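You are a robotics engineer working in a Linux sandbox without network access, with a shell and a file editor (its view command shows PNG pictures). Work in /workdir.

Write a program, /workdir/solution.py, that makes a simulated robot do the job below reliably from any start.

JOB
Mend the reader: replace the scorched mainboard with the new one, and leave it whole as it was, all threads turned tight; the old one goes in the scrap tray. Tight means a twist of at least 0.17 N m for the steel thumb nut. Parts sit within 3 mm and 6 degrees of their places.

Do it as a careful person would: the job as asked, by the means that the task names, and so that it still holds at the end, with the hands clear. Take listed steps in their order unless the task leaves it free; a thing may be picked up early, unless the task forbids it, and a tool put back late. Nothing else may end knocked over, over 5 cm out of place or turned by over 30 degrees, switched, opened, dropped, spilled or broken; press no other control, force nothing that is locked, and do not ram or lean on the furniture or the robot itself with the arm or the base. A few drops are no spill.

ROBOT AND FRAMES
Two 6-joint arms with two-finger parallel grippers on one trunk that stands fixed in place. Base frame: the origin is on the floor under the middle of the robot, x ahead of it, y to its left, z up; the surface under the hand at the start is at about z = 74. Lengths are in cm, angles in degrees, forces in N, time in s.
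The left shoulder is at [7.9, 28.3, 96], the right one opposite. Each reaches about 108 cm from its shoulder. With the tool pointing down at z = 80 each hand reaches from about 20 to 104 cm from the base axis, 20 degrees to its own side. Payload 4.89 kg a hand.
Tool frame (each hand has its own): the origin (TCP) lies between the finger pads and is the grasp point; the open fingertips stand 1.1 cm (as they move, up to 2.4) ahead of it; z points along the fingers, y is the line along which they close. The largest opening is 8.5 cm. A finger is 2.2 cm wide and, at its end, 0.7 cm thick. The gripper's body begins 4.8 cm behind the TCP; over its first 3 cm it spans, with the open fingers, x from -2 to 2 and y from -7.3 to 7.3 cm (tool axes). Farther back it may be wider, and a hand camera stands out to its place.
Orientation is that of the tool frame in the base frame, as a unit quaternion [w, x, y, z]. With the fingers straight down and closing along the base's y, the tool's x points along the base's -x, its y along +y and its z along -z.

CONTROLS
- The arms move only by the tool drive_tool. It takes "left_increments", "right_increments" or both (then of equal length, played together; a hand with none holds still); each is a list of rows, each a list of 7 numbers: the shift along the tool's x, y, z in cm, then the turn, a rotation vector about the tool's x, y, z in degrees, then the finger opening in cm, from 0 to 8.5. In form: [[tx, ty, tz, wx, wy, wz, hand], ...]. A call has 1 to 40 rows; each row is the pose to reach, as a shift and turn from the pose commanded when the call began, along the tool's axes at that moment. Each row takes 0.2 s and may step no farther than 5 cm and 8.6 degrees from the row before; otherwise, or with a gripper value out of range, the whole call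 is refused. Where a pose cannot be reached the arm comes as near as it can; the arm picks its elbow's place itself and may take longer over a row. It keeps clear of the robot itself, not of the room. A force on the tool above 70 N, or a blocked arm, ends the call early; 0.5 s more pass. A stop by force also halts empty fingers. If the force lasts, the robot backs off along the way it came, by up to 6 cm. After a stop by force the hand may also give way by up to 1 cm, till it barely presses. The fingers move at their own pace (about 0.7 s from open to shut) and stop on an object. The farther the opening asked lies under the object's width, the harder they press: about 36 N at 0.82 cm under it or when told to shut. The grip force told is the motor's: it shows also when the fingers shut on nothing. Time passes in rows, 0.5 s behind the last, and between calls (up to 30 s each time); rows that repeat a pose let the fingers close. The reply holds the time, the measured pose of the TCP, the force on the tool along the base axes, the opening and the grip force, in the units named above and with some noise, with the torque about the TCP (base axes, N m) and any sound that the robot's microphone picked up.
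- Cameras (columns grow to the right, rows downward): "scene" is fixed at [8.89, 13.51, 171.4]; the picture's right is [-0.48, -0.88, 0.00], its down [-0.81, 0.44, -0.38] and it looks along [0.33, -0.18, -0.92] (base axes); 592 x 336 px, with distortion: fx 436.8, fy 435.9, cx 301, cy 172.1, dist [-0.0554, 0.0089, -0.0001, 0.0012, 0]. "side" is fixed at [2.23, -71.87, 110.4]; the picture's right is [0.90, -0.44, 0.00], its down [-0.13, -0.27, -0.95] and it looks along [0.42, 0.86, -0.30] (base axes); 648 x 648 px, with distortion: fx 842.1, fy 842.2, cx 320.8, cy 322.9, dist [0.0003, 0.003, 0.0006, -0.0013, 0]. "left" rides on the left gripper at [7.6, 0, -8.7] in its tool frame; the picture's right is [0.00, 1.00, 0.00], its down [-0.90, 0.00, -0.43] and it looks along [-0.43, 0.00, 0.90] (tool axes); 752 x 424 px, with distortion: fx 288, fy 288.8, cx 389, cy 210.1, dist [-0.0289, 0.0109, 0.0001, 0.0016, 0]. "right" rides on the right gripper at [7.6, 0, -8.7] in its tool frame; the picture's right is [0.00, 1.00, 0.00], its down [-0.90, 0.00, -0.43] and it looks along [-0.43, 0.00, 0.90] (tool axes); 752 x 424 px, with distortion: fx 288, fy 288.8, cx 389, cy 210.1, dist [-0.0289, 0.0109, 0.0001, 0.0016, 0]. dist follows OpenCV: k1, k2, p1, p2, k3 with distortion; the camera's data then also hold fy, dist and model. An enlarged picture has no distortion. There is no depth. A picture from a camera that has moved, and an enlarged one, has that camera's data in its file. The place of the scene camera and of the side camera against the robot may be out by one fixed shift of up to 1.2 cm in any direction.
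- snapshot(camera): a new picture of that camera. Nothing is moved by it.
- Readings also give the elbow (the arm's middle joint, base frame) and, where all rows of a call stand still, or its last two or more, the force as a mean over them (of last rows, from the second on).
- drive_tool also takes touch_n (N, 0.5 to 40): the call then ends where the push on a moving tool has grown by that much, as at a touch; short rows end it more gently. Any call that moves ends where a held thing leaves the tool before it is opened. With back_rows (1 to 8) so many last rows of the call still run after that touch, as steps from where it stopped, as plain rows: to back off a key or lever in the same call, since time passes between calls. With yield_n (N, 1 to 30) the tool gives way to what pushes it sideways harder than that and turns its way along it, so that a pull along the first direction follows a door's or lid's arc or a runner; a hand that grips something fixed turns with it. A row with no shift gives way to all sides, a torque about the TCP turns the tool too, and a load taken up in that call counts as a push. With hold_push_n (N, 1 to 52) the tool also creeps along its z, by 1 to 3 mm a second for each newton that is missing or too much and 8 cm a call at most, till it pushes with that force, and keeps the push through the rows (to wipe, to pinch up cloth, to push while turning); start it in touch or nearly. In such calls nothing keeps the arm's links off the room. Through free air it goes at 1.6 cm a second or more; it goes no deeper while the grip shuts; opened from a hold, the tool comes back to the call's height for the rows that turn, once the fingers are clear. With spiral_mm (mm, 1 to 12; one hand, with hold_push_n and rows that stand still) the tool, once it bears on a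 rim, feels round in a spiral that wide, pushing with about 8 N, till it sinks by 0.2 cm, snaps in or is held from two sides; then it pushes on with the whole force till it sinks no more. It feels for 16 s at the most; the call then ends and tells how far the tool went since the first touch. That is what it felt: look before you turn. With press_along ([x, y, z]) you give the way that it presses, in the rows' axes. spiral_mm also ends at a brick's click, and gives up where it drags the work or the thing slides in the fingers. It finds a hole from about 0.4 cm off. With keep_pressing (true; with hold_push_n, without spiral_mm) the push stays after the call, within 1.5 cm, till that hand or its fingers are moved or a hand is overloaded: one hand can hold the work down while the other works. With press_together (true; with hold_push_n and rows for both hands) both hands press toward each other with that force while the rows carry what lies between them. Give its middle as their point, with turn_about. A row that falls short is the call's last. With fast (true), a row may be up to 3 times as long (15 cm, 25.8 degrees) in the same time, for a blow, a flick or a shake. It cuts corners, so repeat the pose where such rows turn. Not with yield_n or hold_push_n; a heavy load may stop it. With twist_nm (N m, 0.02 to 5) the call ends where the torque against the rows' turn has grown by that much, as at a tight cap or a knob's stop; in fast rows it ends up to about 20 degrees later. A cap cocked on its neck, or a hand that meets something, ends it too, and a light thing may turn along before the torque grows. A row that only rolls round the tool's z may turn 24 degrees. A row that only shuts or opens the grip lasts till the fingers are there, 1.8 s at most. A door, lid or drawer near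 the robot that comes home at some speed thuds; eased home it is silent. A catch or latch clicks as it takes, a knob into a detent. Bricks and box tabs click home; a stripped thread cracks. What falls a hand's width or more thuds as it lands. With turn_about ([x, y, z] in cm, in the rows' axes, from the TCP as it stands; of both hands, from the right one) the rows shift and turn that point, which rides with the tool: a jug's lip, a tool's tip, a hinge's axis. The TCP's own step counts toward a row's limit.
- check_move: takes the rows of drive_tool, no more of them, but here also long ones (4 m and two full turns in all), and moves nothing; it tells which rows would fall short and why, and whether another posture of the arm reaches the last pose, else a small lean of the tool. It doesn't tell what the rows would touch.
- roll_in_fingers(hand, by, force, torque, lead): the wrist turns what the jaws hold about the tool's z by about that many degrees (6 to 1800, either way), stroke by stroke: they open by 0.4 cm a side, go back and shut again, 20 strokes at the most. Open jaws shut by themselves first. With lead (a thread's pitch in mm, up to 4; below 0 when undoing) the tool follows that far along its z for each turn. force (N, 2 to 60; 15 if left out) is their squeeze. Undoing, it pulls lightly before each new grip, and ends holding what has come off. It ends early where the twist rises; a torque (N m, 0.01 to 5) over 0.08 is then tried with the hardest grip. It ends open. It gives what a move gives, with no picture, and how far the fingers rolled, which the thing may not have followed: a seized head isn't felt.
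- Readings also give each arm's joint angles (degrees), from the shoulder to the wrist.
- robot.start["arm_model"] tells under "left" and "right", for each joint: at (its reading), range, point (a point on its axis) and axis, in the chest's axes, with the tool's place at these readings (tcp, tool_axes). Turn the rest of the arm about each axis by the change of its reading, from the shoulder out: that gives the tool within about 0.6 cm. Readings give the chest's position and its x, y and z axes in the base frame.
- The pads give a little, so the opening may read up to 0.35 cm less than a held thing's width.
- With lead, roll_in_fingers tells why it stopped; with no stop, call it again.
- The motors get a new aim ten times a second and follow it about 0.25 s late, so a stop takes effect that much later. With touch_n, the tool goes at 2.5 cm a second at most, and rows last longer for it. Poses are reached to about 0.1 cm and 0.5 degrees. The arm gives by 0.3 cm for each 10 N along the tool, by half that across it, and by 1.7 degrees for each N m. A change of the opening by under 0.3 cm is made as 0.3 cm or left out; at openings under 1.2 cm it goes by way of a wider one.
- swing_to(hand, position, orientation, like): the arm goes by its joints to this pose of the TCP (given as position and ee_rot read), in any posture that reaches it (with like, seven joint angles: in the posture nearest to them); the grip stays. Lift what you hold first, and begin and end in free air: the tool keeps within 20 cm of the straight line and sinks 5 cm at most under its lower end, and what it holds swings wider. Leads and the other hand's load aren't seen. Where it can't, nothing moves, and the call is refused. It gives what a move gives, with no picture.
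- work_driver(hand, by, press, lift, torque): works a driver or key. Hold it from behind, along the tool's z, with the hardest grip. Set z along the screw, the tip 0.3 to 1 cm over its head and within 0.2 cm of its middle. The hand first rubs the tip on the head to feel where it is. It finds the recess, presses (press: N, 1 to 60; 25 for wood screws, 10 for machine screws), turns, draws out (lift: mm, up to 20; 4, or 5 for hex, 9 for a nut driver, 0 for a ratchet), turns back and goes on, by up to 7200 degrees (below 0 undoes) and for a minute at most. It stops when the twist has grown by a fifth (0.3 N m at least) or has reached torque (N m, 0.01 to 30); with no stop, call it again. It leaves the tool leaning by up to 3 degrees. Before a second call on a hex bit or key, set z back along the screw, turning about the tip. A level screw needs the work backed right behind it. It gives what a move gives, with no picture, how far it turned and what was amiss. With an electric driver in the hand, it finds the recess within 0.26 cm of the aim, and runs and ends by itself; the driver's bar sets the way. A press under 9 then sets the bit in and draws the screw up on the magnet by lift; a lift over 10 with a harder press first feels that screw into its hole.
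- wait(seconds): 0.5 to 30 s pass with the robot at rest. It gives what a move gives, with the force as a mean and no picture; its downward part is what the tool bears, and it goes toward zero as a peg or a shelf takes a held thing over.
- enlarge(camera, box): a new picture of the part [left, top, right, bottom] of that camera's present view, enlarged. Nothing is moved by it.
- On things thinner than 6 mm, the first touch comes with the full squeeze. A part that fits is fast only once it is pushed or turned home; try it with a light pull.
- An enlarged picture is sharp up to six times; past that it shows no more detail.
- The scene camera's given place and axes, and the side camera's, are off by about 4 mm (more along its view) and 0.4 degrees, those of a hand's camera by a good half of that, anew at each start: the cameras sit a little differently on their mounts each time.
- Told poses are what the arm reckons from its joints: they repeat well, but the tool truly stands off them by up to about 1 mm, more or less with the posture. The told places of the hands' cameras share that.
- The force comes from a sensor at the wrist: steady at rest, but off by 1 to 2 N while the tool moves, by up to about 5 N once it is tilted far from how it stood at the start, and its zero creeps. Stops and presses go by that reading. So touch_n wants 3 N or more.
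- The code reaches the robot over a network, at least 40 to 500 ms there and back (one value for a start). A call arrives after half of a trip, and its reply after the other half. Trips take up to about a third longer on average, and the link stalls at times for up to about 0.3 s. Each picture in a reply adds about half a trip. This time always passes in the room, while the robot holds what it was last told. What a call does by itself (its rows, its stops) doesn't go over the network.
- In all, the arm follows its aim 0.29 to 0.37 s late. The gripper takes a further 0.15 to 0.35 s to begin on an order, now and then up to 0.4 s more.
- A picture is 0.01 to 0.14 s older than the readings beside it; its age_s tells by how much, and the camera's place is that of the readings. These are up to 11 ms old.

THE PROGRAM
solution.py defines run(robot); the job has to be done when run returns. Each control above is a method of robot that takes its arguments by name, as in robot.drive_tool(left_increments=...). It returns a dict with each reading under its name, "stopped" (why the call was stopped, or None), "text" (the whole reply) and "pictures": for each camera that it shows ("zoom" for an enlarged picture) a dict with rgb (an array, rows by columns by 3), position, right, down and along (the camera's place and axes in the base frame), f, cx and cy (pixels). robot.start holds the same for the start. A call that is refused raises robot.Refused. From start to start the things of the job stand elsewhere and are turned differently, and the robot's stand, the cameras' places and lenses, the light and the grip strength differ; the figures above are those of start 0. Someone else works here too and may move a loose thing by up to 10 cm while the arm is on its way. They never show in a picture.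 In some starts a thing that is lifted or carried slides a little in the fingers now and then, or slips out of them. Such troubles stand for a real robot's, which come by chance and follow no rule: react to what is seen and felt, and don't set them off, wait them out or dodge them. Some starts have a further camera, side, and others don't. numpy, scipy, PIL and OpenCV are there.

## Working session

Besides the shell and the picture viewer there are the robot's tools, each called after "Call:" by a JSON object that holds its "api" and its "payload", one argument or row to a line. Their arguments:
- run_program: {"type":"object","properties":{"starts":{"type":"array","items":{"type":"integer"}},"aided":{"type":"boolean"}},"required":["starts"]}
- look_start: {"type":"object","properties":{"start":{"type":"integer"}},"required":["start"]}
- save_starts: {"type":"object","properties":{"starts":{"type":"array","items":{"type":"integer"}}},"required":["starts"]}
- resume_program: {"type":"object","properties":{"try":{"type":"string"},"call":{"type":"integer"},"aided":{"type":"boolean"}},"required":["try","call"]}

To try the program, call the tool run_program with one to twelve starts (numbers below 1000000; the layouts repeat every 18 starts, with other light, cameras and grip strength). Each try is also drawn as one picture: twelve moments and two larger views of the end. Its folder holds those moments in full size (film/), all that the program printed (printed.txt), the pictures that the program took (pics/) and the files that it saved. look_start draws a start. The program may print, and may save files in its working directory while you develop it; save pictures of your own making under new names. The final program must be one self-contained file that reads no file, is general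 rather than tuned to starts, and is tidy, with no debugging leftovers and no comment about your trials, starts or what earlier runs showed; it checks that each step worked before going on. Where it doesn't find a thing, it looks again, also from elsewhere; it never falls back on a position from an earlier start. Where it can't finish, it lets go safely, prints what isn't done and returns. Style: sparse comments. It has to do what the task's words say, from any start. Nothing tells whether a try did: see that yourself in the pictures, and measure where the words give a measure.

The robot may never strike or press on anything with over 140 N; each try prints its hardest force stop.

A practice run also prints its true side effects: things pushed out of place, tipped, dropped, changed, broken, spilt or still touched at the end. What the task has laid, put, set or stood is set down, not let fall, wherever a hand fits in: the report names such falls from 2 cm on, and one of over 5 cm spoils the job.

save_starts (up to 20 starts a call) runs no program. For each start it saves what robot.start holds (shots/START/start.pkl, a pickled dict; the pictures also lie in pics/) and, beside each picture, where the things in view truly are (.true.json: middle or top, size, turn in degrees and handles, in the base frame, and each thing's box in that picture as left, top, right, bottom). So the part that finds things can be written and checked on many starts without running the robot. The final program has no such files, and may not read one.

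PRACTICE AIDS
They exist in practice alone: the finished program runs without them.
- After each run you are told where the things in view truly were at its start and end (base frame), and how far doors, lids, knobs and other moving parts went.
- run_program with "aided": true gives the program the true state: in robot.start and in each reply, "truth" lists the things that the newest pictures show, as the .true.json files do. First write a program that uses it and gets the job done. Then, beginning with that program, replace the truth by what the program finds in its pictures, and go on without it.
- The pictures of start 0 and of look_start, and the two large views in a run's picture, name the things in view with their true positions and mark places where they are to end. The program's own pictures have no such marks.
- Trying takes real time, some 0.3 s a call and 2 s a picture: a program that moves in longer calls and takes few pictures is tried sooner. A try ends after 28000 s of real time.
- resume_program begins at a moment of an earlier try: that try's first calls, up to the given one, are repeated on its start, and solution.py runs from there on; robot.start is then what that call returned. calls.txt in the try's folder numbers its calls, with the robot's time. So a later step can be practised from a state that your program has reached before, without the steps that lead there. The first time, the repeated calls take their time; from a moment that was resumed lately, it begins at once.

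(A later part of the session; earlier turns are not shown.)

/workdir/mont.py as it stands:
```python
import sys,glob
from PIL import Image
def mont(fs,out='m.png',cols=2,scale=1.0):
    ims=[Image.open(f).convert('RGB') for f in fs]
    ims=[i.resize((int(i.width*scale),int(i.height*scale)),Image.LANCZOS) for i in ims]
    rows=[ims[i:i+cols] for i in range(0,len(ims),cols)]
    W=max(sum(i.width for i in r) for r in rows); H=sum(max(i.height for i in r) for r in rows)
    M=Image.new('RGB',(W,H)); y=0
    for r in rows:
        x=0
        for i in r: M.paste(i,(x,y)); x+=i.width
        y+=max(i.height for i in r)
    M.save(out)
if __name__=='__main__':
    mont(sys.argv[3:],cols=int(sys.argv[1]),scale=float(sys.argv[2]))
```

Call:
{"api": "run_program", "payload": {
  "starts": [1012,1013,1014,1015,1016,1017,1018,1019,1020,1021,1022,1023]
}}

```text
start 1012: the program ran to its end; ended at 772 s after 325 calls; force stops 0; side effects: none; picture: runs/025_start1012/film.png
truly, at the start (base frame, cm): reader housing middle [42.7, 10.7, 76.7], turned -79.0 degrees; mainboard middle [49.6, -9.3, 75.9], turned 8.0 degrees; yellow cover middle [42.5, 11.3, 77.8], turned -79.0 degrees; steel thumb nut middle [41.4, 17.3, 78.8], turned -79.0 degrees; steel thumb nut middle [43.7, 5.3, 78.8], turned -79.0 degrees; scrap tray top [36.0, -20.3, 74.4], turned -90.0 degrees; leaflet middle [70.1, 0.1, 87.3], turned -95.0 degrees; spare rest middle [49.6, -9.3, 74.7], turned -82.0 degrees; scrap tray middle [36.0, -20.3, 75.3], turned -90.0 degrees
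truly, at the end (base frame, cm): reader housing middle [42.6, 10.6, 76.7], turned -79.0 degrees; mainboard middle [42.4, 11.2, 76.1], turned 12.0 degrees; white clamp bar middle [44.4, 28.3, 75.3], turned -83.0 degrees; yellow cover middle [56.1, 33.8, 75.8], turned -76.0 degrees; steel thumb nut middle [32.0, -4.1, 74.7], turned 2.0 degrees; steel thumb nut middle [53.3, 19.2, 74.7], turned 37.0 degrees; scorched mainboard middle [35.9, -20.3, 74.9], turned 90.0 degrees; scrap tray top [36.0, -20.3, 74.4], turned -90.0 degrees; scrap tray middle [36.0, -20.3, 75.3], turned -90.0 degrees; spare rest middle [49.6, -9.3, 74.7], turned -82.0 degrees; leaflet middle [70.1, 0.1, 87.3], turned -95.0 degrees
step 0 find the parts call 0 clock 0.0
step 1 take off the first thumb nut call 7 clock 15.1
DROP first thumb nut call 45
Trying again: the first thumb nut slipped from the fingers.
Trying again: the first thumb nut is no longer where it was.
step 2 take off the second thumb nut call 79 clock 208.6
DROP second thumb nut call 111
Trying again: the second thumb nut slipped from the fingers.
step 3 take off the cover call 120 clock 320.6
DROP cover call 131
Trying again: the cover slipped from the fingers.
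step 4 take off the clamp bar call 138 clock 350.9
DROP clamp bar call 149
Trying again: the clamp bar slipped from the fingers.
step 5 put the scorched board in the scrap tray call 172 clock 413.8
DROP scorched board call 192
Trying again: the scorched board slipped from the fingers.
step 6 fit the new board call 218 clock 504.1
DROP new board call 232
Trying again: the new board slipped from the fingers.
step 7 fit the clamp bar call 239 clock 545.8
DROP clamp bar call 250
Trying again: the clamp bar slipped from the fingers.
Trying again: the fingers did not get hold of the clamp bar.
Trying again: the clamp bar is no longer where it was.
Trying again: the clamp bar is no longer where it was.
Trying again: the clamp bar is no longer where it was.
Trying again: the clamp bar is no longer where it was.
Trying again: the clamp bar is no longer where it was.
Trying again: the clamp bar is no longer where it was.
Trying again: the clamp bar is no longer where it was.
Stopped, as the clamp bar is no longer where it was. Not done: fit the clamp bar; fit the cover; screw the first thumb nut tight; screw the second thumb nut tight.
calls 325 clock 771.7 cpu 86

start 1013: the program ran to its end; ended at 1169 s after 497 calls; force stops 0; side effects: none; picture: runs/025_start1013/film.png
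truly, at the start (base frame, cm): reader housing middle [38.1, 8.8, 76.7], turned -144.0 degrees; mainboard middle [55.4, -15.4, 75.9], turned -9.0 degrees; yellow cover middle [38.6, 9.2, 77.8], turned -144.0 degrees; steel thumb nut middle [43.6, 12.7, 78.8], turned -144.0 degrees; steel thumb nut middle [33.7, 5.6, 78.8], turned -144.0 degrees; scrap tray top [36.0, -20.3, 74.4], turned -90.0 degrees; leaflet middle [66.5, 16.5, 87.3], turned -100.0 degrees; spare rest middle [55.4, -15.4, 74.7], turned -99.0 degrees; scrap tray middle [36.0, -20.3, 75.3], turned -90.0 degrees
truly, at the end (base frame, cm): reader housing middle [37.9, 7.9, 76.7], turned -144.0 degrees; mainboard middle [38.5, 8.4, 76.1], turned -54.0 degrees; yellow cover middle [38.5, 8.3, 77.8], turned -144.0 degrees; steel thumb nut middle [43.4, 11.9, 78.8], turned -60.0 degrees; steel thumb nut middle [33.5, 4.7, 78.8], turned 20.0 degrees; scorched mainboard middle [35.9, -20.3, 74.9], turned -90.0 degrees; scrap tray top [36.0, -20.3, 74.4], turned -90.0 degrees; scrap tray middle [36.0, -20.3, 75.3], turned -90.0 degrees; spare rest middle [55.4, -15.4, 74.7], turned -99.0 degrees; leaflet middle [66.5, 16.5, 87.3], turned -100.0 degrees
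step 0 find the parts call 0 clock 0.0
step 1 take off the first thumb nut call 7 clock 17.3
DROP first thumb nut call 47
Trying again: the first thumb nut slipped from the fingers.
step 2 take off the second thumb nut call 56 clock 158.6
DROP second thumb nut call 88
Trying again: the second thumb nut slipped from the fingers.
step 3 take off the cover call 97 clock 277.2
DROP cover call 110
Trying again: the cover slipped from the fingers.
step 4 take off the clamp bar call 117 clock 312.5
DROP clamp bar call 133
Trying again: the clamp bar slipped from the fingers.
step 5 put the scorched board in the scrap tray call 140 clock 353.8
DROP scorched board call 160
Trying again: the scorched board slipped from the fingers.
step 6 fit the new board call 187 clock 461.5
DROP new board call 197
Trying again: the new board slipped from the fingers.
step 7 fit the clamp bar call 229 clock 563.7
DROP clamp bar call 246
Trying again: the clamp bar slipped from the fingers.
step 8 fit the cover call 277 clock 657.3
DROP cover call 292
Trying again: the cover slipped from the fingers.
step 9 screw the first thumb nut tight call 324 clock 753.2
DROP first thumb nut call 333
Trying again: the first thumb nut slipped from the fingers.
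step 10 screw the second thumb nut tight call 419 clock 972.4
Trying again: the second thumb nut is no longer where it was.
The reader is mended: new board in, both nuts tight, the old board in the scrap tray.
calls 497 clock 1169.1 cpu 56

start 1014: the program ran to its end; ended at 507 s after 200 calls; force stops 0; side effects: none; picture: runs/025_start1014/film.png
truly, at the start (base frame, cm): reader housing middle [63.8, 20.0, 76.7], turned -117.0 degrees; mainboard middle [69.0, -23.6, 75.9], turned -9.0 degrees; yellow cover middle [64.1, 20.6, 77.8], turned -117.0 degrees; steel thumb nut middle [66.8, 26.0, 78.8], turned -117.0 degrees; steel thumb nut middle [61.3, 15.1, 78.8], turned -117.0 degrees; scrap tray top [69.1, -2.6, 74.4], turned -21.0 degrees; scrap tray middle [69.1, -2.6, 75.3], turned -21.0 degrees; spare rest middle [69.0, -23.6, 74.7], turned -99.0 degrees
truly, at the end (base frame, cm): reader housing middle [63.9, 19.8, 76.7], turned -117.0 degrees; mainboard middle [69.0, -23.6, 75.9], turned -9.0 degrees; white clamp bar middle [56.3, 27.4, 75.3], turned -126.0 degrees; yellow cover middle [88.7, 30.8, 75.8], turned -120.0 degrees; steel thumb nut middle [55.2, 8.1, 74.7], turned -43.0 degrees; steel thumb nut middle [78.1, 12.2, 74.7], turned -48.0 degrees; scorched mainboard middle [64.2, 20.4, 76.1], turned -27.0 degrees; scrap tray top [69.1, -2.6, 74.4], turned -21.0 degrees; spare rest middle [69.0, -23.6, 74.7], turned -99.0 degrees
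step 0 find the parts call 0 clock 0.0
step 1 take off the first thumb nut call 7 clock 14.7
DROP first thumb nut call 46
Trying again: the first thumb nut slipped from the fingers.
step 2 take off the second thumb nut call 55 clock 148.8
DROP second thumb nut call 88
Trying again: the second thumb nut slipped from the fingers.
step 3 take off the cover call 97 clock 264.3
DROP cover call 108
Trying again: the cover slipped from the fingers.
step 4 take off the clamp bar call 115 clock 293.4
DROP clamp bar call 129
Trying again: the clamp bar slipped from the fingers.
Trying again: the clamp bar is no longer where it was.
Trying again: the clamp bar is no longer where it was.
Trying again: the clamp bar is no longer where it was.
Trying again: the clamp bar is no longer where it was.
Trying again: the clamp bar is no longer where it was.
Trying again: the clamp bar is no longer where it was.
Trying again: the clamp bar is no longer where it was.
Trying again: the clamp bar is no longer where it was.
Stopped, as the clamp bar is no longer where it was. Not done: take off the clamp bar; put the scorched board in the scrap tray; fit the new board; fit the clamp bar; fit the cover; screw the first thumb nut tight; screw the second thumb nut tight.
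calls 200 clock 506.8 cpu 71

start 1015: the program ran to its end; ended at 1327 s after 573 calls; force stops 0; side effects: none; picture: runs/025_start1015/film.png
truly, at the start (base frame, cm): reader housing middle [67.0, 9.0, 76.7], turned -119.0 degrees; mainboard middle [69.5, -22.5, 75.9], turned -15.0 degrees; yellow cover middle [67.3, 9.5, 77.8], turned -119.0 degrees; steel thumb nut middle [70.2, 14.9, 78.8], turned -119.0 degrees; steel thumb nut middle [64.4, 4.2, 78.8], turned -119.0 degrees; scrap tray top [56.0, -20.3, 74.4], turned -90.0 degrees; spare rest middle [69.5, -22.5, 74.7], turned -105.0 degrees; scrap tray middle [56.0, -20.3, 75.3], turned -90.0 degrees; leaflet middle [89.8, 5.4, 87.3], turned -92.0 degrees
truly, at the end (base frame, cm): reader housing middle [67.2, 9.4, 76.7], turned -119.0 degrees; mainboard middle [67.5, 9.9, 76.1], turned -29.0 degrees; white clamp bar middle [67.5, 9.9, 77.1], turned -119.0 degrees; yellow cover middle [67.5, 9.9, 77.8], turned -118.0 degrees; steel thumb nut middle [70.5, 15.3, 78.8], turned -26.0 degrees; steel thumb nut middle [64.6, 4.6, 78.8], turned -35.0 degrees; scorched mainboard middle [56.1, -20.3, 74.9], turned -90.0 degrees; scrap tray top [56.0, -20.3, 74.4], turned -90.0 degrees; scrap tray middle [56.0, -20.3, 75.3], turned -90.0 degrees; spare rest middle [69.5, -22.5, 74.7], turned -105.0 degrees
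step 0 find the parts call 0 clock 0.0
step 1 take off the first thumb nut call 7 clock 16.1
DROP first thumb nut call 43
Trying again: the first thumb nut slipped from the fingers.
step 2 take off the second thumb nut call 86 clock 247.1
DROP second thumb nut call 118
Trying again: the second thumb nut slipped from the fingers.
step 3 take off the cover call 163 clock 470.8
DROP cover call 171
Trying again: the cover slipped from the fingers.
step 4 take off the clamp bar call 194 clock 526.5
DROP clamp bar call 204
Trying again: the clamp bar slipped from the fingers.
Trying again: the fingers met something on the way to the clamp bar.
Trying again: the fingers met something on the way to the clamp bar.
Trying again: the fingers met something on the way to the clamp bar.
Trying again: the clamp bar had to be drawn into the open.
step 5 put the scorched board in the scrap tray call 268 clock 679.2
DROP scorched board call 289
Trying again: the scorched board slipped from the fingers.
step 6 fit the new board call 319 clock 788.2
DROP new board call 333
Trying again: the new board slipped from the fingers.
step 7 fit the clamp bar call 340 clock 829.0
Trying again: the clamp bar is no longer where it was.
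step 8 fit the cover call 378 clock 902.0
DROP cover call 394
Trying again: the cover slipped from the fingers.
step 9 screw the first thumb nut tight call 401 clock 940.9
DROP first thumb nut call 416
Trying again: the first thumb nut slipped from the fingers.
step 10 screw the second thumb nut tight call 486 clock 1125.5
DROP second thumb nut call 496
Trying again: the second thumb nut slipped from the fingers.
The reader is mended: new board in, both nuts tight, the old board in the scrap tray.
calls 573 clock 1326.7 cpu 64

start 1016: the program ran to its end; ended at 1055 s after 489 calls; force stops 0; side effects: none; picture: runs/025_start1016/film.png
truly, at the start (base frame, cm): reader housing middle [67.0, 12.6, 76.7], turned -80.0 degrees; mainboard middle [68.4, -9.4, 75.9], turned 11.0 degrees; yellow cover middle [66.9, 13.2, 77.8], turned -80.0 degrees; steel thumb nut middle [65.8, 19.2, 78.8], turned -80.0 degrees; steel thumb nut middle [68.0, 7.2, 78.8], turned -80.0 degrees; scrap tray top [56.0, -20.3, 74.4], turned -90.0 degrees; scrap tray middle [56.0, -20.3, 75.3], turned -90.0 degrees; spare rest middle [68.4, -9.4, 74.7], turned -79.0 degrees
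truly, at the end (base frame, cm): reader housing middle [66.4, 12.8, 76.7], turned -79.0 degrees; mainboard middle [66.3, 13.4, 76.1], turned 11.0 degrees; white clamp bar middle [66.2, 13.4, 77.1], turned -79.0 degrees; yellow cover middle [66.3, 13.4, 77.8], turned -79.0 degrees; steel thumb nut middle [65.1, 19.4, 78.8], turned 16.0 degrees; steel thumb nut middle [67.4, 7.4, 78.8], turned 37.0 degrees; scorched mainboard middle [55.9, -20.2, 74.9], turned 90.0 degrees; scrap tray top [56.0, -20.3, 74.4], turned -90.0 degrees; scrap tray middle [56.0, -20.3, 75.3], turned -90.0 degrees; spare rest middle [68.4, -9.4, 74.7], turned -79.0 degrees
step 0 find the parts call 0 clock 0.0
step 1 take off the first thumb nut call 7 clock 15.8
DROP first thumb nut call 47
Trying again: the first thumb nut slipped from the fingers.
step 2 take off the second thumb nut call 74 clock 195.9
DROP second thumb nut call 106
Trying again: the second thumb nut slipped from the fingers.
step 3 take off the cover call 115 clock 306.7
DROP cover call 128
Trying again: the cover slipped from the fingers.
step 4 take off the clamp bar call 135 clock 338.9
DROP clamp bar call 146
Trying again: the clamp bar slipped from the fingers.
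step 5 put the scorched board in the scrap tray call 156 clock 374.2
DROP scorched board call 177
Trying again: the scorched board slipped from the fingers.
step 6 fit the new board call 207 clock 478.6
DROP new board call 221
Trying again: the new board slipped from the fingers.
step 7 fit the clamp bar call 228 clock 517.1
DROP clamp bar call 239
Trying again: the clamp bar slipped from the fingers.
step 8 fit the cover call 269 clock 602.5
Trying again: the cover slipped from the fingers.
step 9 screw the first thumb nut tight call 307 clock 671.1
DROP first thumb nut call 320
Trying again: the first thumb nut slipped from the fingers.
step 10 screw the second thumb nut tight call 406 clock 865.6
DROP second thumb nut call 421
Trying again: the second thumb nut slipped from the fingers.
The reader is mended: new board in, both nuts tight, the old board in the scrap tray.
calls 489 clock 1054.9 cpu 51

start 1017: the program ran to its end; ended at 1080 s after 487 calls; force stops 0; side effects: none; picture: runs/025_start1017/film.png
truly, at the start (base frame, cm): reader housing middle [60.9, 12.8, 76.7], turned -102.0 degrees; mainboard middle [84.5, -14.4, 75.9], turned 28.0 degrees; yellow cover middle [61.0, 13.5, 77.8], turned -102.0 degrees; steel thumb nut middle [62.3, 19.4, 78.8], turned -102.0 degrees; steel thumb nut middle [59.8, 7.5, 78.8], turned -102.0 degrees; scrap tray top [56.0, -20.3, 74.4], turned -90.0 degrees; scrap tray middle [56.0, -20.3, 75.3], turned -90.0 degrees; spare rest middle [84.5, -14.4, 74.7], turned -62.0 degrees
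truly, at the end (base frame, cm): reader housing middle [61.3, 12.8, 76.7], turned -100.0 degrees; mainboard middle [61.4, 13.5, 76.1], turned -9.0 degrees; white clamp bar middle [61.4, 13.5, 77.1], turned -99.0 degrees; yellow cover middle [61.5, 13.5, 77.8], turned -100.0 degrees; steel thumb nut middle [62.5, 19.5, 78.8], turned -21.0 degrees; steel thumb nut middle [60.3, 7.5, 78.8], turned -13.0 degrees; scorched mainboard middle [55.9, -20.4, 74.9], turned -90.0 degrees; scrap tray top [56.0, -20.3, 74.4], turned -90.0 degrees; scrap tray middle [56.0, -20.3, 75.3], turned -90.0 degrees
step 0 find the parts call 0 clock 0.0
step 1 take off the first thumb nut call 7 clock 14.7
DROP first thumb nut call 46
Trying again: the first thumb nut slipped from the fingers.
step 2 take off the second thumb nut call 55 clock 140.5
DROP second thumb nut call 87
Trying again: the second thumb nut slipped from the fingers.
step 3 take off the cover call 132 clock 357.0
DROP cover call 145
Trying again: the cover slipped from the fingers.
step 4 take off the clamp bar call 152 clock 391.3
DROP clamp bar call 166
Trying again: the clamp bar slipped from the fingers.
step 5 put the scorched board in the scrap tray call 173 clock 427.5
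DROP scorched board call 194
Trying again: the scorched board slipped from the fingers.
step 6 fit the new board call 224 clock 537.7
step 7 fit the clamp bar call 252 clock 602.6
Trying again: the clamp bar is no longer where it was.
step 8 fit the cover call 288 clock 669.9
DROP cover call 301
Trying again: the cover slipped from the fingers.
step 9 screw the first thumb nut tight call 308 clock 705.5
DROP first thumb nut call 324
Trying again: the first thumb nut slipped from the fingers.
step 10 screw the second thumb nut tight call 399 clock 890.6
DROP second thumb nut call 406
Trying again: the second thumb nut slipped from the fingers.
The reader is mended: new board in, both nuts tight, the old board in the scrap tray.
calls 487 clock 1080.2 cpu 50

start 1018: the program ran to its end; ended at 936 s after 447 calls; force stops 0; side effects: none; picture: runs/025_start1018/film.png
truly, at the start (base frame, cm): reader housing middle [65.8, 14.2, 76.7], turned -99.0 degrees; mainboard middle [73.3, -11.6, 75.9], turned -17.0 degrees; yellow cover middle [65.9, 14.9, 77.8], turned -99.0 degrees; steel thumb nut middle [66.8, 20.9, 78.8], turned -99.0 degrees; steel thumb nut middle [65.0, 8.8, 78.8], turned -99.0 degrees; scrap tray top [56.0, -20.3, 74.4], turned -90.0 degrees; scrap tray middle [56.0, -20.3, 75.3], turned -90.0 degrees; spare rest middle [73.3, -11.6, 74.7], turned -107.0 degrees
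truly, at the end (base frame, cm): reader housing middle [65.6, 14.4, 76.7], turned -98.0 degrees; mainboard middle [65.8, 15.2, 76.1], turned -8.0 degrees; white clamp bar middle [65.7, 15.1, 77.1], turned -98.0 degrees; yellow cover middle [65.7, 15.1, 77.8], turned -98.0 degrees; steel thumb nut middle [66.6, 21.1, 78.8], turned -42.0 degrees; steel thumb nut middle [64.9, 9.0, 78.8], turned -46.0 degrees; scorched mainboard middle [55.9, -20.3, 74.9], turned -90.0 degrees; scrap tray top [56.0, -20.3, 74.4], turned -90.0 degrees; scrap tray middle [56.0, -20.3, 75.3], turned -90.0 degrees; spare rest middle [73.2, -11.6, 74.7], turned -107.0 degrees
step 0 find the parts call 0 clock 0.0
step 1 take off the first thumb nut call 7 clock 14.8
DROP first thumb nut call 48
Trying again: the first thumb nut slipped from the fingers.
step 2 take off the second thumb nut call 57 clock 141.0
DROP second thumb nut call 88
step 3 take off the cover call 92 clock 237.9
DROP cover call 101
Trying again: the cover slipped from the fingers.
step 4 take off the clamp bar call 124 clock 297.3
DROP clamp bar call 139
Trying again: the clamp bar slipped from the fingers.
step 5 put the scorched board in the scrap tray call 146 clock 331.8
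DROP scorched board call 167
Trying again: the scorched board slipped from the fingers.
step 6 fit the new board call 198 clock 442.6
step 7 fit the clamp bar call 226 clock 499.2
DROP clamp bar call 241
Trying again: the clamp bar slipped from the fingers.
step 8 fit the cover call 248 clock 539.0
DROP cover call 264
Trying again: the cover slipped from the fingers.
step 9 screw the first thumb nut tight call 271 clock 575.6
DROP first thumb nut call 281
Trying again: the first thumb nut slipped from the fingers.
step 10 screw the second thumb nut tight call 358 clock 753.5
DROP second thumb nut call 374
Trying again: the second thumb nut slipped from the fingers.
The reader is mended: new board in, both nuts tight, the old board in the scrap tray.
calls 447 clock 935.7 cpu 44

start 1019: the program ran to its end; ended at 680 s after 268 calls; force stops 0; side effects: rd board is still touched; picture: runs/025_start1019/film.png
truly, at the start (base frame, cm): reader housing middle [77.8, 0.9, 76.7], turned -123.0 degrees; mainboard middle [98.6, -20.1, 75.9], turned -16.0 degrees; yellow cover middle [78.2, 1.5, 77.8], turned -123.0 degrees; steel thumb nut middle [81.4, 6.6, 78.8], turned -123.0 degrees; steel thumb nut middle [74.9, -3.7, 78.8], turned -123.0 degrees; scrap tray top [76.0, -20.3, 74.4], turned -90.0 degrees; scrap tray middle [76.0, -20.3, 75.3], turned -90.0 degrees; spare rest middle [98.6, -20.1, 74.7], turned -106.0 degrees; leaflet middle [103.4, 12.7, 87.3], turned -86.0 degrees
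truly, at the end (base frame, cm): reader housing middle [77.9, 1.1, 76.7], turned -122.0 degrees; mainboard middle [99.7, -20.2, 81.0], turned -15.0 degrees; white clamp bar middle [70.0, 12.0, 74.4], turned -120.0 degrees; yellow cover middle [78.9, 29.0, 75.8], turned -120.0 degrees; steel thumb nut middle [65.8, 18.8, 74.7], turned -44.0 degrees; steel thumb nut middle [80.9, 17.9, 74.7], turned 0.0 degrees; scorched mainboard middle [76.0, -20.3, 74.9], turned -90.0 degrees; scrap tray top [76.0, -20.3, 74.4], turned -90.0 degrees; spare rest middle [98.7, -20.1, 74.7], turned -104.0 degrees; scrap tray middle [76.0, -20.3, 75.3], turned -90.0 degrees; leaflet middle [103.4, 12.7, 87.3], turned -86.0 degrees
step 0 find the parts call 0 clock 0.0
step 1 take off the first thumb nut call 7 clock 19.2
DROP first thumb nut call 45
Trying again: the first thumb nut slipped from the fingers.
step 2 take off the second thumb nut call 54 clock 163.9
DROP second thumb nut call 82
Trying again: the second thumb nut slipped from the fingers.
step 3 take off the cover call 107 clock 317.8
DROP cover call 119
Trying again: the cover slipped from the fingers.
step 4 take off the clamp bar call 142 clock 392.2
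DROP clamp bar call 158
Trying again: the clamp bar slipped from the fingers.
step 5 put the scorched board in the scrap tray call 165 clock 440.3
DROP scorched board call 185
Trying again: the scorched board slipped from the fingers.
Trying again: the scorched board had to be drawn into the open.
step 6 fit the new board call 220 clock 577.5
DROP new board call 229
Trying again: the new board slipped from the fingers.
Trying again: there is no free place for the new board.
Trying again: there is no free place for the new board.
Trying again: there is no free place for the new board.
Trying again: there is no free place for the new board.
Trying again: there is no free place for the new board.
Trying again: there is no free place for the new board.
Trying again: there is no free place for the new board.
Trying again: there is no free place for the new board.
Stopped, as there is no free place for the new board. Not done: fit the new board; fit the clamp bar; fit the cover; screw the first thumb nut tight; screw the second thumb nut tight.
While clearing the right hand: there is no free place for the new board.
While clearing the right hand: there is no free place for the new board.
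While clearing the right hand: there is no free place for the new board.
calls 268 clock 679.5 cpu 28

start 1020: the program ran to its end; ended at 1062 s after 475 calls; force stops 0; side effects: none; picture: runs/025_start1020/film.png
truly, at the start (base frame, cm): reader housing middle [52.0, 12.4, 76.7], turned -111.0 degrees; mainboard middle [65.4, -8.4, 75.9], turned 12.0 degrees; yellow cover middle [52.3, 13.0, 77.8], turned -111.0 degrees; steel thumb nut middle [54.4, 18.7, 78.8], turned -111.0 degrees; steel thumb nut middle [50.1, 7.3, 78.8], turned -111.0 degrees; scrap tray top [49.7, -13.9, 74.4], turned 92.0 degrees; spare rest middle [65.4, -8.4, 74.7], turned -78.0 degrees; scrap tray middle [49.7, -13.9, 75.3], turned 92.0 degrees; leaflet middle [84.5, 2.9, 87.3], turned -79.0 degrees
truly, at the end (base frame, cm): reader housing middle [51.9, 12.0, 76.7], turned -111.0 degrees; mainboard middle [52.2, 12.6, 76.1], turned -20.0 degrees; white clamp bar middle [52.1, 12.5, 77.1], turned -110.0 degrees; yellow cover middle [52.2, 12.6, 77.8], turned -110.0 degrees; steel thumb nut middle [54.3, 18.3, 78.8], turned -44.0 degrees; steel thumb nut middle [50.0, 6.9, 78.8], turned -55.0 degrees; scorched mainboard middle [49.5, -14.2, 74.9], turned -87.0 degrees; scrap tray top [49.7, -13.9, 74.4], turned 92.0 degrees; scrap tray middle [49.7, -13.9, 75.3], turned 92.0 degrees; spare rest middle [65.4, -8.4, 74.7], turned -78.0 degrees
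step 0 find the parts call 0 clock 0.0
step 1 take off the first thumb nut call 7 clock 15.4
DROP first thumb nut call 47
Trying again: the first thumb nut slipped from the fingers.
step 2 take off the second thumb nut call 56 clock 148.1
DROP second thumb nut call 90
Trying again: the second thumb nut slipped from the fingers.
step 3 take off the cover call 115 clock 312.4
DROP cover call 127
Trying again: the cover slipped from the fingers.
step 4 take off the clamp bar call 134 clock 342.6
DROP clamp bar call 149
Trying again: the clamp bar slipped from the fingers.
step 5 put the scorched board in the scrap tray call 156 clock 379.1
DROP scorched board call 175
Trying again: the scorched board slipped from the fingers.
step 6 fit the new board call 206 clock 493.3
DROP new board call 220
Trying again: the new board slipped from the fingers.
step 7 fit the clamp bar call 227 clock 529.1
DROP clamp bar call 235
Trying again: the clamp bar slipped from the fingers.
step 8 fit the cover call 264 clock 601.4
DROP cover call 276
Trying again: the cover slipped from the fingers.
step 9 screw the first thumb nut tight call 283 clock 635.4
DROP first thumb nut call 293
Trying again: the first thumb nut slipped from the fingers.
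step 10 screw the second thumb nut tight call 376 clock 853.0
DROP second thumb nut call 392
Trying again: the second thumb nut slipped from the fingers.
The reader is mended: new board in, both nuts tight, the old board in the scrap tray.
calls 475 clock 1061.7 cpu 43

start 1021: the program ran to its end; ended at 1273 s after 516 calls; force stops 0; side effects: none; picture: runs/025_start1021/film.png
truly, at the start (base frame, cm): reader housing middle [40.1, 15.2, 76.7], turned -95.0 degrees; mainboard middle [54.0, -9.4, 75.9], turned -24.0 degrees; yellow cover middle [40.1, 15.8, 77.8], turned -95.0 degrees; steel thumb nut middle [40.7, 21.9, 78.8], turned -95.0 degrees; steel thumb nut middle [39.6, 9.7, 78.8], turned -95.0 degrees; scrap tray top [38.6, -9.0, 74.4], turned 18.0 degrees; spare rest middle [54.0, -9.4, 74.7], turned -114.0 degrees; leaflet middle [74.2, 7.0, 87.3], turned -80.0 degrees; scrap tray middle [38.6, -9.0, 75.3], turned 18.0 degrees
truly, at the end (base frame, cm): reader housing middle [40.3, 14.7, 76.7], turned -96.0 degrees; mainboard middle [40.4, 15.3, 76.1], turned -5.0 degrees; white clamp bar middle [40.4, 15.4, 77.1], turned -96.0 degrees; yellow cover middle [40.5, 15.3, 77.8], turned -96.0 degrees; steel thumb nut middle [41.0, 21.4, 78.8], turned -27.0 degrees; steel thumb nut middle [39.8, 9.3, 78.8], turned -33.0 degrees; scorched mainboard middle [38.6, -9.0, 74.9], turned 18.0 degrees; scrap tray top [38.6, -9.0, 74.4], turned 18.0 degrees; scrap tray middle [38.6, -9.0, 75.3], turned 18.0 degrees; spare rest middle [53.7, -9.3, 74.7], turned -114.0 degrees
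step 0 find the parts call 0 clock 0.0
step 1 take off the first thumb nut call 7 clock 16.9
DROP first thumb nut call 48
Trying again: the first thumb nut slipped from the fingers.
step 2 take off the second thumb nut call 57 clock 162.6
DROP second thumb nut call 86
Trying again: the second thumb nut slipped from the fingers.
step 3 take off the cover call 109 clock 311.9
DROP cover call 118
Trying again: the cover slipped from the fingers.
step 4 take off the clamp bar call 141 clock 378.9
DROP clamp bar call 156
Trying again: the clamp bar slipped from the fingers.
step 5 put the scorched board in the scrap tray call 163 clock 419.0
DROP scorched board call 188
Trying again: the scorched board slipped from the fingers.
step 6 fit the new board call 215 clock 528.1
DROP new board call 224
Trying again: the new board slipped from the fingers.
step 7 fit the clamp bar call 249 clock 600.2
DROP clamp bar call 264
Trying again: the clamp bar slipped from the fingers.
step 8 fit the cover call 271 clock 647.7
DROP cover call 284
Trying again: the cover slipped from the fingers.
step 9 screw the first thumb nut tight call 312 clock 729.9
DROP first thumb nut call 322
Trying again: the first thumb nut slipped from the fingers.
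Trying again: the first thumb nut did not meet a level place.
step 10 screw the second thumb nut tight call 432 clock 1063.9
DROP second thumb nut call 441
Trying again: the second thumb nut slipped from the fingers.
The reader is mended: new board in, both nuts tight, the old board in the scrap tray.
calls 516 clock 1272.9 cpu 40

start 1022: the program ran to its end; ended at 1214 s after 507 calls; force stops 0; side effects: none; picture: runs/025_start1022/film.png
truly, at the start (base frame, cm): reader housing middle [62.9, 14.6, 76.7], turned -83.0 degrees; mainboard middle [68.1, -14.2, 75.9], turned 2.0 degrees; yellow cover middle [62.8, 15.3, 77.8], turned -83.0 degrees; steel thumb nut middle [62.1, 21.3, 78.8], turned -83.0 degrees; steel thumb nut middle [63.5, 9.2, 78.8], turned -83.0 degrees; scrap tray top [53.5, -9.0, 74.4], turned -40.0 degrees; scrap tray middle [53.5, -9.0, 75.3], turned -40.0 degrees; spare rest middle [68.1, -14.2, 74.7], turned -88.0 degrees; leaflet middle [84.6, -3.7, 87.3], turned -84.0 degrees
truly, at the end (base frame, cm): reader housing middle [63.3, 14.4, 76.7], turned -83.0 degrees; mainboard middle [63.2, 15.1, 76.1], turned 7.0 degrees; yellow cover middle [63.3, 15.1, 77.8], turned -83.0 degrees; steel thumb nut middle [62.5, 21.1, 78.8], turned -26.0 degrees; steel thumb nut middle [64.0, 9.0, 78.8], turned 13.0 degrees; scorched mainboard middle [53.5, -9.0, 74.9], turned -40.0 degrees; scrap tray top [53.5, -9.0, 74.4], turned -40.0 degrees; scrap tray middle [53.5, -9.0, 75.3], turned -40.0 degrees; spare rest middle [68.1, -14.2, 74.7], turned -88.0 degrees
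step 0 find the parts call 0 clock 0.0
step 1 take off the first thumb nut call 7 clock 16.3
DROP first thumb nut call 43
Trying again: the first thumb nut slipped from the fingers.
step 2 take off the second thumb nut call 52 clock 154.9
DROP second thumb nut call 84
Trying again: the second thumb nut slipped from the fingers.
step 3 take off the cover call 93 clock 279.8
DROP cover call 100
Trying again: the cover slipped from the fingers.
step 4 take off the clamp bar call 123 clock 339.3
DROP clamp bar call 137
Trying again: the clamp bar slipped from the fingers.
step 5 put the scorched board in the scrap tray call 144 clock 380.8
DROP scorched board call 167
Trying again: the scorched board slipped from the fingers.
step 6 fit the new board call 194 clock 484.5
DROP new board call 209
Trying again: the new board slipped from the fingers.
step 7 fit the clamp bar call 216 clock 524.1
DROP clamp bar call 230
Trying again: the clamp bar slipped from the fingers.
step 8 fit the cover call 258 clock 612.9
DROP cover call 268
Trying again: the cover slipped from the fingers.
step 9 screw the first thumb nut tight call 296 clock 696.0
DROP first thumb nut call 308
Trying again: the first thumb nut slipped from the fingers.
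step 10 screw the second thumb nut tight call 410 clock 972.9
DROP second thumb nut call 418
Trying again: the second thumb nut slipped from the fingers.
Trying again: the second thumb nut slipped from the fingers.
The reader is mended: new board in, both nuts tight, the old board in the scrap tray.
calls 507 clock 1214.3 cpu 43

start 1023: the program ran to its end; ended at 692 s after 297 calls; force stops 0; side effects: rd board is still touched; picture: runs/025_start1023/film.png
truly, at the start (base frame, cm): reader housing middle [86.9, 0.3, 76.7], turned -95.0 degrees; mainboard middle [87.8, -19.6, 75.9], turned 10.0 degrees; yellow cover middle [86.9, 1.0, 77.8], turned -95.0 degrees; steel thumb nut middle [87.5, 7.1, 78.8], turned -95.0 degrees; steel thumb nut middle [86.3, -5.1, 78.8], turned -95.0 degrees; scrap tray top [76.0, -20.3, 74.4], turned -90.0 degrees; scrap tray middle [76.0, -20.3, 75.3], turned -90.0 degrees; spare rest middle [87.8, -19.6, 74.7], turned -80.0 degrees
truly, at the end (base frame, cm): reader housing middle [86.8, 0.3, 76.7], turned -95.0 degrees; mainboard middle [83.3, -29.1, 81.0], turned -2.0 degrees; white clamp bar middle [72.0, -0.1, 74.4], turned -97.0 degrees; yellow cover middle [85.6, 24.9, 75.8], turned -99.0 degrees; steel thumb nut middle [70.1, 16.0, 74.7], turned 3.0 degrees; steel thumb nut middle [77.1, -2.1, 74.7], turned -1.0 degrees; scorched mainboard middle [74.1, -20.8, 74.9], turned 88.0 degrees; scrap tray top [74.1, -20.8, 74.4], turned -92.0 degrees; spare rest middle [87.9, -19.6, 74.7], turned -79.0 degrees; scrap tray middle [74.1, -20.8, 75.3], turned -92.0 degrees; leaflet middle [114.4, -5.2, 87.3], turned -71.0 degrees
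step 0 find the parts call 0 clock 0.0
step 1 take off the first thumb nut call 7 clock 16.0
DROP first thumb nut call 46
Trying again: the first thumb nut slipped from the fingers.
step 2 take off the second thumb nut call 83 clock 209.4
DROP second thumb nut call 116
Trying again: the second thumb nut slipped from the fingers.
step 3 take off the cover call 125 clock 318.0
DROP cover call 138
Trying again: the cover slipped from the fingers.
step 4 take off the clamp bar call 145 clock 349.4
DROP clamp bar call 160
Trying again: the clamp bar slipped from the fingers.
step 5 put the scorched board in the scrap tray call 167 clock 383.1
DROP scorched board call 179
Trying again: the scorched board slipped from the fingers.
step 6 fit the new board call 206 clock 452.4
DROP new board call 216
Trying again: the new board slipped from the fingers.
Trying again: the new board had to be drawn into the open.
Trying again: the new board had to be drawn into the open.
Trying again: the new board had to be drawn into the open.
Trying again: the right arm was stopped.
Trying again: the fingers met something on the way to the new board.
Trying again: the new board had to be drawn into the open.
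Trying again: the fingers met something on the way to the new board.
Trying again: there is no free place for the new board.
Stopped, as there is no free place for the new board. Not done: fit the new board; fit the clamp bar; fit the cover; screw the first thumb nut tight; screw the second thumb nut tight.
While clearing the right hand: there is no free place for the new board.
While clearing the right hand: there is no free place for the new board.
While clearing the right hand: there is no free place for the new board.
calls 297 clock 692.1 cpu 54
```

```bash
cd /workdir/runs; grep -v "refine\|choose" 025_start1012/log.txt | awk '/===== 7/{c=1} c' | sed "s/\['head.*//" | cut -c1-170 | sed -n 18,75p; ls 025_start1012/v02[5-7]* 025_start1014/v01[34]*; cd ..; python mont.py 3 0.5 $(ls runs/025_start1012/v02[5-7]* | head -3) $(ls runs/025_start1014/v01[34]* | head -3)
```

```text
[ 247  563.3]     l 2  [45.85 29.91 78.32] w-80 t0.1 gap 3.77 0.1 F [1.3, -0.8, -0.4] T [0.11, 0.18, 0.0]  
[ 248  565.9]     l 9 {'touch_n': 5} [45.82 30.05 76.55] w-80 t0.1 gap 3.77 0.1 F [1.6, -0.6, 0.5] T [0.09, 0.23, 0.02]  
[ 249  568.0]     l 1  [45.82 30.05 76.56] w-80 t0.1 gap 2.59 42.5 F [1.5, -0.5, 0.5] T [0.07, 0.23, 0.0]  
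[ 250  572.2]     l 17 {'touch_n': 7} [45.84 30.04 82.65] w-80 t0.1 gap 2.59 42.9 F [1.0, -0.9, -0.8] T [0.12, 0.14, -0.01]  
[ 250  572.2] find left housing 
[ 250  572.2] DROP clamp bar 2 of 12
[ 251  574.5]     l 7  [45.45 27.4  82.65] w-76 t0.1 gap 2.96 0.0 F [0.9, -0.2, -0.1] T [0.02, 0.14, 0.01]  
[ 251  574.5] TROUBLE in find the clamp bar slipped from the fingers
[ 251  574.5] withdraw
[ 252  575.9]     l 1  [45.46 27.41 82.66] w-76 t0.1 gap 3.77 0.1 F [1.3, -0.3, -0.3] T [0.03, 0.2, 0.0]  
[ 253  577.7]     l 5  [45.46 27.41 88.13] w-76 t0.1 gap 3.77 0.1 F [1.5, -1.2, -0.4] T [0.17, 0.21, -0.03]  
[ 254  578.7]     r 1  [ 42.01 -27.05 101.9 ] w-2 t0.4 gap 6.77 0.0 F [-0.1, 0.3, -0.3] T [-0.05, 0.01, -0.01]  
[ 254  578.7]    -> left  [45.49 27.33 76.55] w-76 t0 width 2.60 cost 0.0 crowd 0.0 sink 0.00 stretch 30.3 room 12.3
[ 254  578.7] find left clamp bar 
[ 255  580.5]     l 4  [46.2 23.9 88.1] w-71 t0.1 gap 3.77 0.1 F [0.7, -0.8, 0.0] T [0.13, 0.09, 0.0]  
[ 255  580.5] measure left clamp bar  
[ 256  580.5]    -> clamp bar (43.32 27.80 77.93 y97.2 t44.5) from (45.49 27.33 74.00 y102.1 t0.0) anyhow
[ 256  580.5] pick left clamp bar 
[ 256  580.5] pick left clamp bar 
[ 256  580.5]    -> left  [45.09 27.54 79.75] w-66 t44 width 2.60 cost 0.0 crowd 0.0 sink 0.00 stretch 50.3 room 6.4
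[ 256  580.5] reach_round left clamp bar 
[ 256  580.5]    -> left  [45.09 27.54 79.75] w-66 t44 width 2.60 cost 0.0 crowd 0.0 sink 0.00 stretch 50.3 room 6.4
[ 257  589.1]     l 15  [47.62 28.51 89.68] w-67 t44.3 gap 3.77 0.2 F [-0.1, 0.5, -0.6] T [-0.05, 0.08, 0.05]  
[ 258  593.3]     l 17 {'touch_n': 5} [47.61 28.43 82.88] w-67 t44.3 gap 3.77 0.1 F [0.8, 1.0, -0.1] T [-0.14, 0.13, 0.12]  
[ 258  593.3] measure left clamp bar 
[ 259  593.3]    -> clamp bar (43.62 27.37 77.40 y89.3 t48.2) from (43.32 27.80 77.93 y97.2 t44.5) 
[ 260  595.2]     l 4  [47.96 27.91 82.6 ] w-73 t48.4 gap 3.77 0.1 F [1.1, 0.9, -0.4] T [-0.09, 0.16, 0.13]  
[ 261  596.5]     l 2  [48.05 27.88 82.62] w-72 t48.2 gap 3.77 0.0 F [0.3, 0.5, -0.3] T [-0.06, 0.08, 0.06]  
[ 262  600.9]     l 18 {'touch_n': 5} [45.44 26.91 79.55] w-71 t48.2 gap 3.77 0.1 F [1.4, 1.2, -0.2] T [-0.13, 0.18, 0.17]  
[ 263  602.3]     l 1  [45.43 26.9  79.55] w-72 t48.2 gap 1.78 0.1 F [1.1, 1.1, -0.6] T [-0.11, 0.19, 0.12]  
[ 263  602.3] TROUBLE in pick the fingers did not get hold of the clamp bar
[ 263  602.3] TROUBLE in pick the fingers did not get hold of the clamp bar
[ 263  602.3] withdraw
[ 264  603.7]     l 1  [45.47 26.93 79.62] w-72 t48.2 gap 3.81 0.0 F [1.0, 1.7, 2.1] T [-0.08, 0.15, 0.1]  
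[ 265  605.7]     l 6  [45.4  26.95 89.64] w-72 t48.2 gap 3.77 0.0 F [0.7, 0.2, -0.9] T [-0.01, 0.16, 0.02]  
[ 266  606.7]     r 1  [ 42.01 -27.05 101.9 ] w-2 t0.4 gap 6.77 0.0 F [-0.1, 0.2, -0.3] T [-0.03, 0.02, -0.03]  
[ 266  606.7]    -> left  [45.5  29.09 79.61] w-74 t48 width 2.60 cost 0.7 crowd 0.0 sink 0.00 stretch 51.8 room 4.9
[ 266  606.7] find left clamp bar 
[ 267  611.0]     l 14  [44.97 24.16 88.12] w-71 t0.3 gap 3.77 0.1 F [1.5, -0.6, 0.6] T [0.09, 0.23, 0.0]  
[ 267  611.0] measure left clamp bar  
[ 268  611.0]    -> clamp bar (43.34 26.99 77.30 y98.5 t29.5) from (43.62 27.37 77.40 y89.3 t48.2) anyhow
[ 268  611.0] pick left clamp bar 
[ 268  611.0] pick left clamp bar 
[ 268  611.0]    -> left  [44.39 26.31 79.53] w-64 t29 width 2.60 cost 0.0 crowd 0.0 sink 0.00 stretch 43.6 room 12.2
[ 268  611.0] reach_round left clamp bar 
[ 268  611.0]    -> left  [44.39 26.31 79.53] w-64 t29 width 2.60 cost 0.0 crowd 0.0 sink 0.00 stretch 43.6 room 12.2
[ 269  619.6]     l 11  [45.45 26.6  89.25] w-64 t29.6 gap 3.77 0.0 F [1.3, -0.4, -0.1] T [0.06, 0.17, 0.01]  
[ 270  623.6]     l 16 {'touch_n': 5} [45.51 26.63 82.57] w-65 t29.2 gap 3.77 0.0 F [1.3, 0.7, 0.0] T [-0.06, 0.19, 0.08]  
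[ 270  623.6] measure left clamp bar 
[ 271  623.6]    -> clamp bar (43.21 25.88 75.12 y92.5 t32.9) from (43.34 26.99 77.30 y98.5 t29.5) 
[ 271  623.6] TROUBLE in reach_round the clamp bar is no longer where it was
[ 271  623.6] TROUBLE in pick the clamp bar is no longer where it was
[ 271  623.6] TROUBLE in pick the clamp bar is no longer where it was
[ 271  623.6] withdraw
[ 272  625.8]     l 5  [45.53 26.66 89.26] w-64 t29.2 gap 3.77 0.1 F [1.8, 0.2, -0.5] T [-0.02, 0.25, 0.07]  
[ 273  627.0]     r 1  [ 42.01 -27.05 101.9 ] w-2 t0.4 gap 6.77 0.0 F [-0.2, 0.2, -0.2] T [-0.02, -0.02, -0.02]  
[ 273  627.0]    -> left  [44.39 26.31 79.53] w-64 t29 width 2.60 cost 0.0 crowd 0.0 sink 0.00 stretch 43.6 room 12.2
[ 273  627.0] find left clamp bar 
025_start1012/v0256_barA.jpg
025_start1012/v0259_bar.jpg
025_start1012/v0268_barA.jpg
025_start1012/v0271_bar.jpg
025_start1012/v0275_barA.jpg
025_start1012/v0278_bar_none.jpg
025_start1014/v0135_barA.jpg
025_start1014/v0138_bar_none.jpg
025_start1014/v0142_barA.jpg
025_start1014/v0145_bar_none.jpg
025_start1014/v0149_barA.jpg
```

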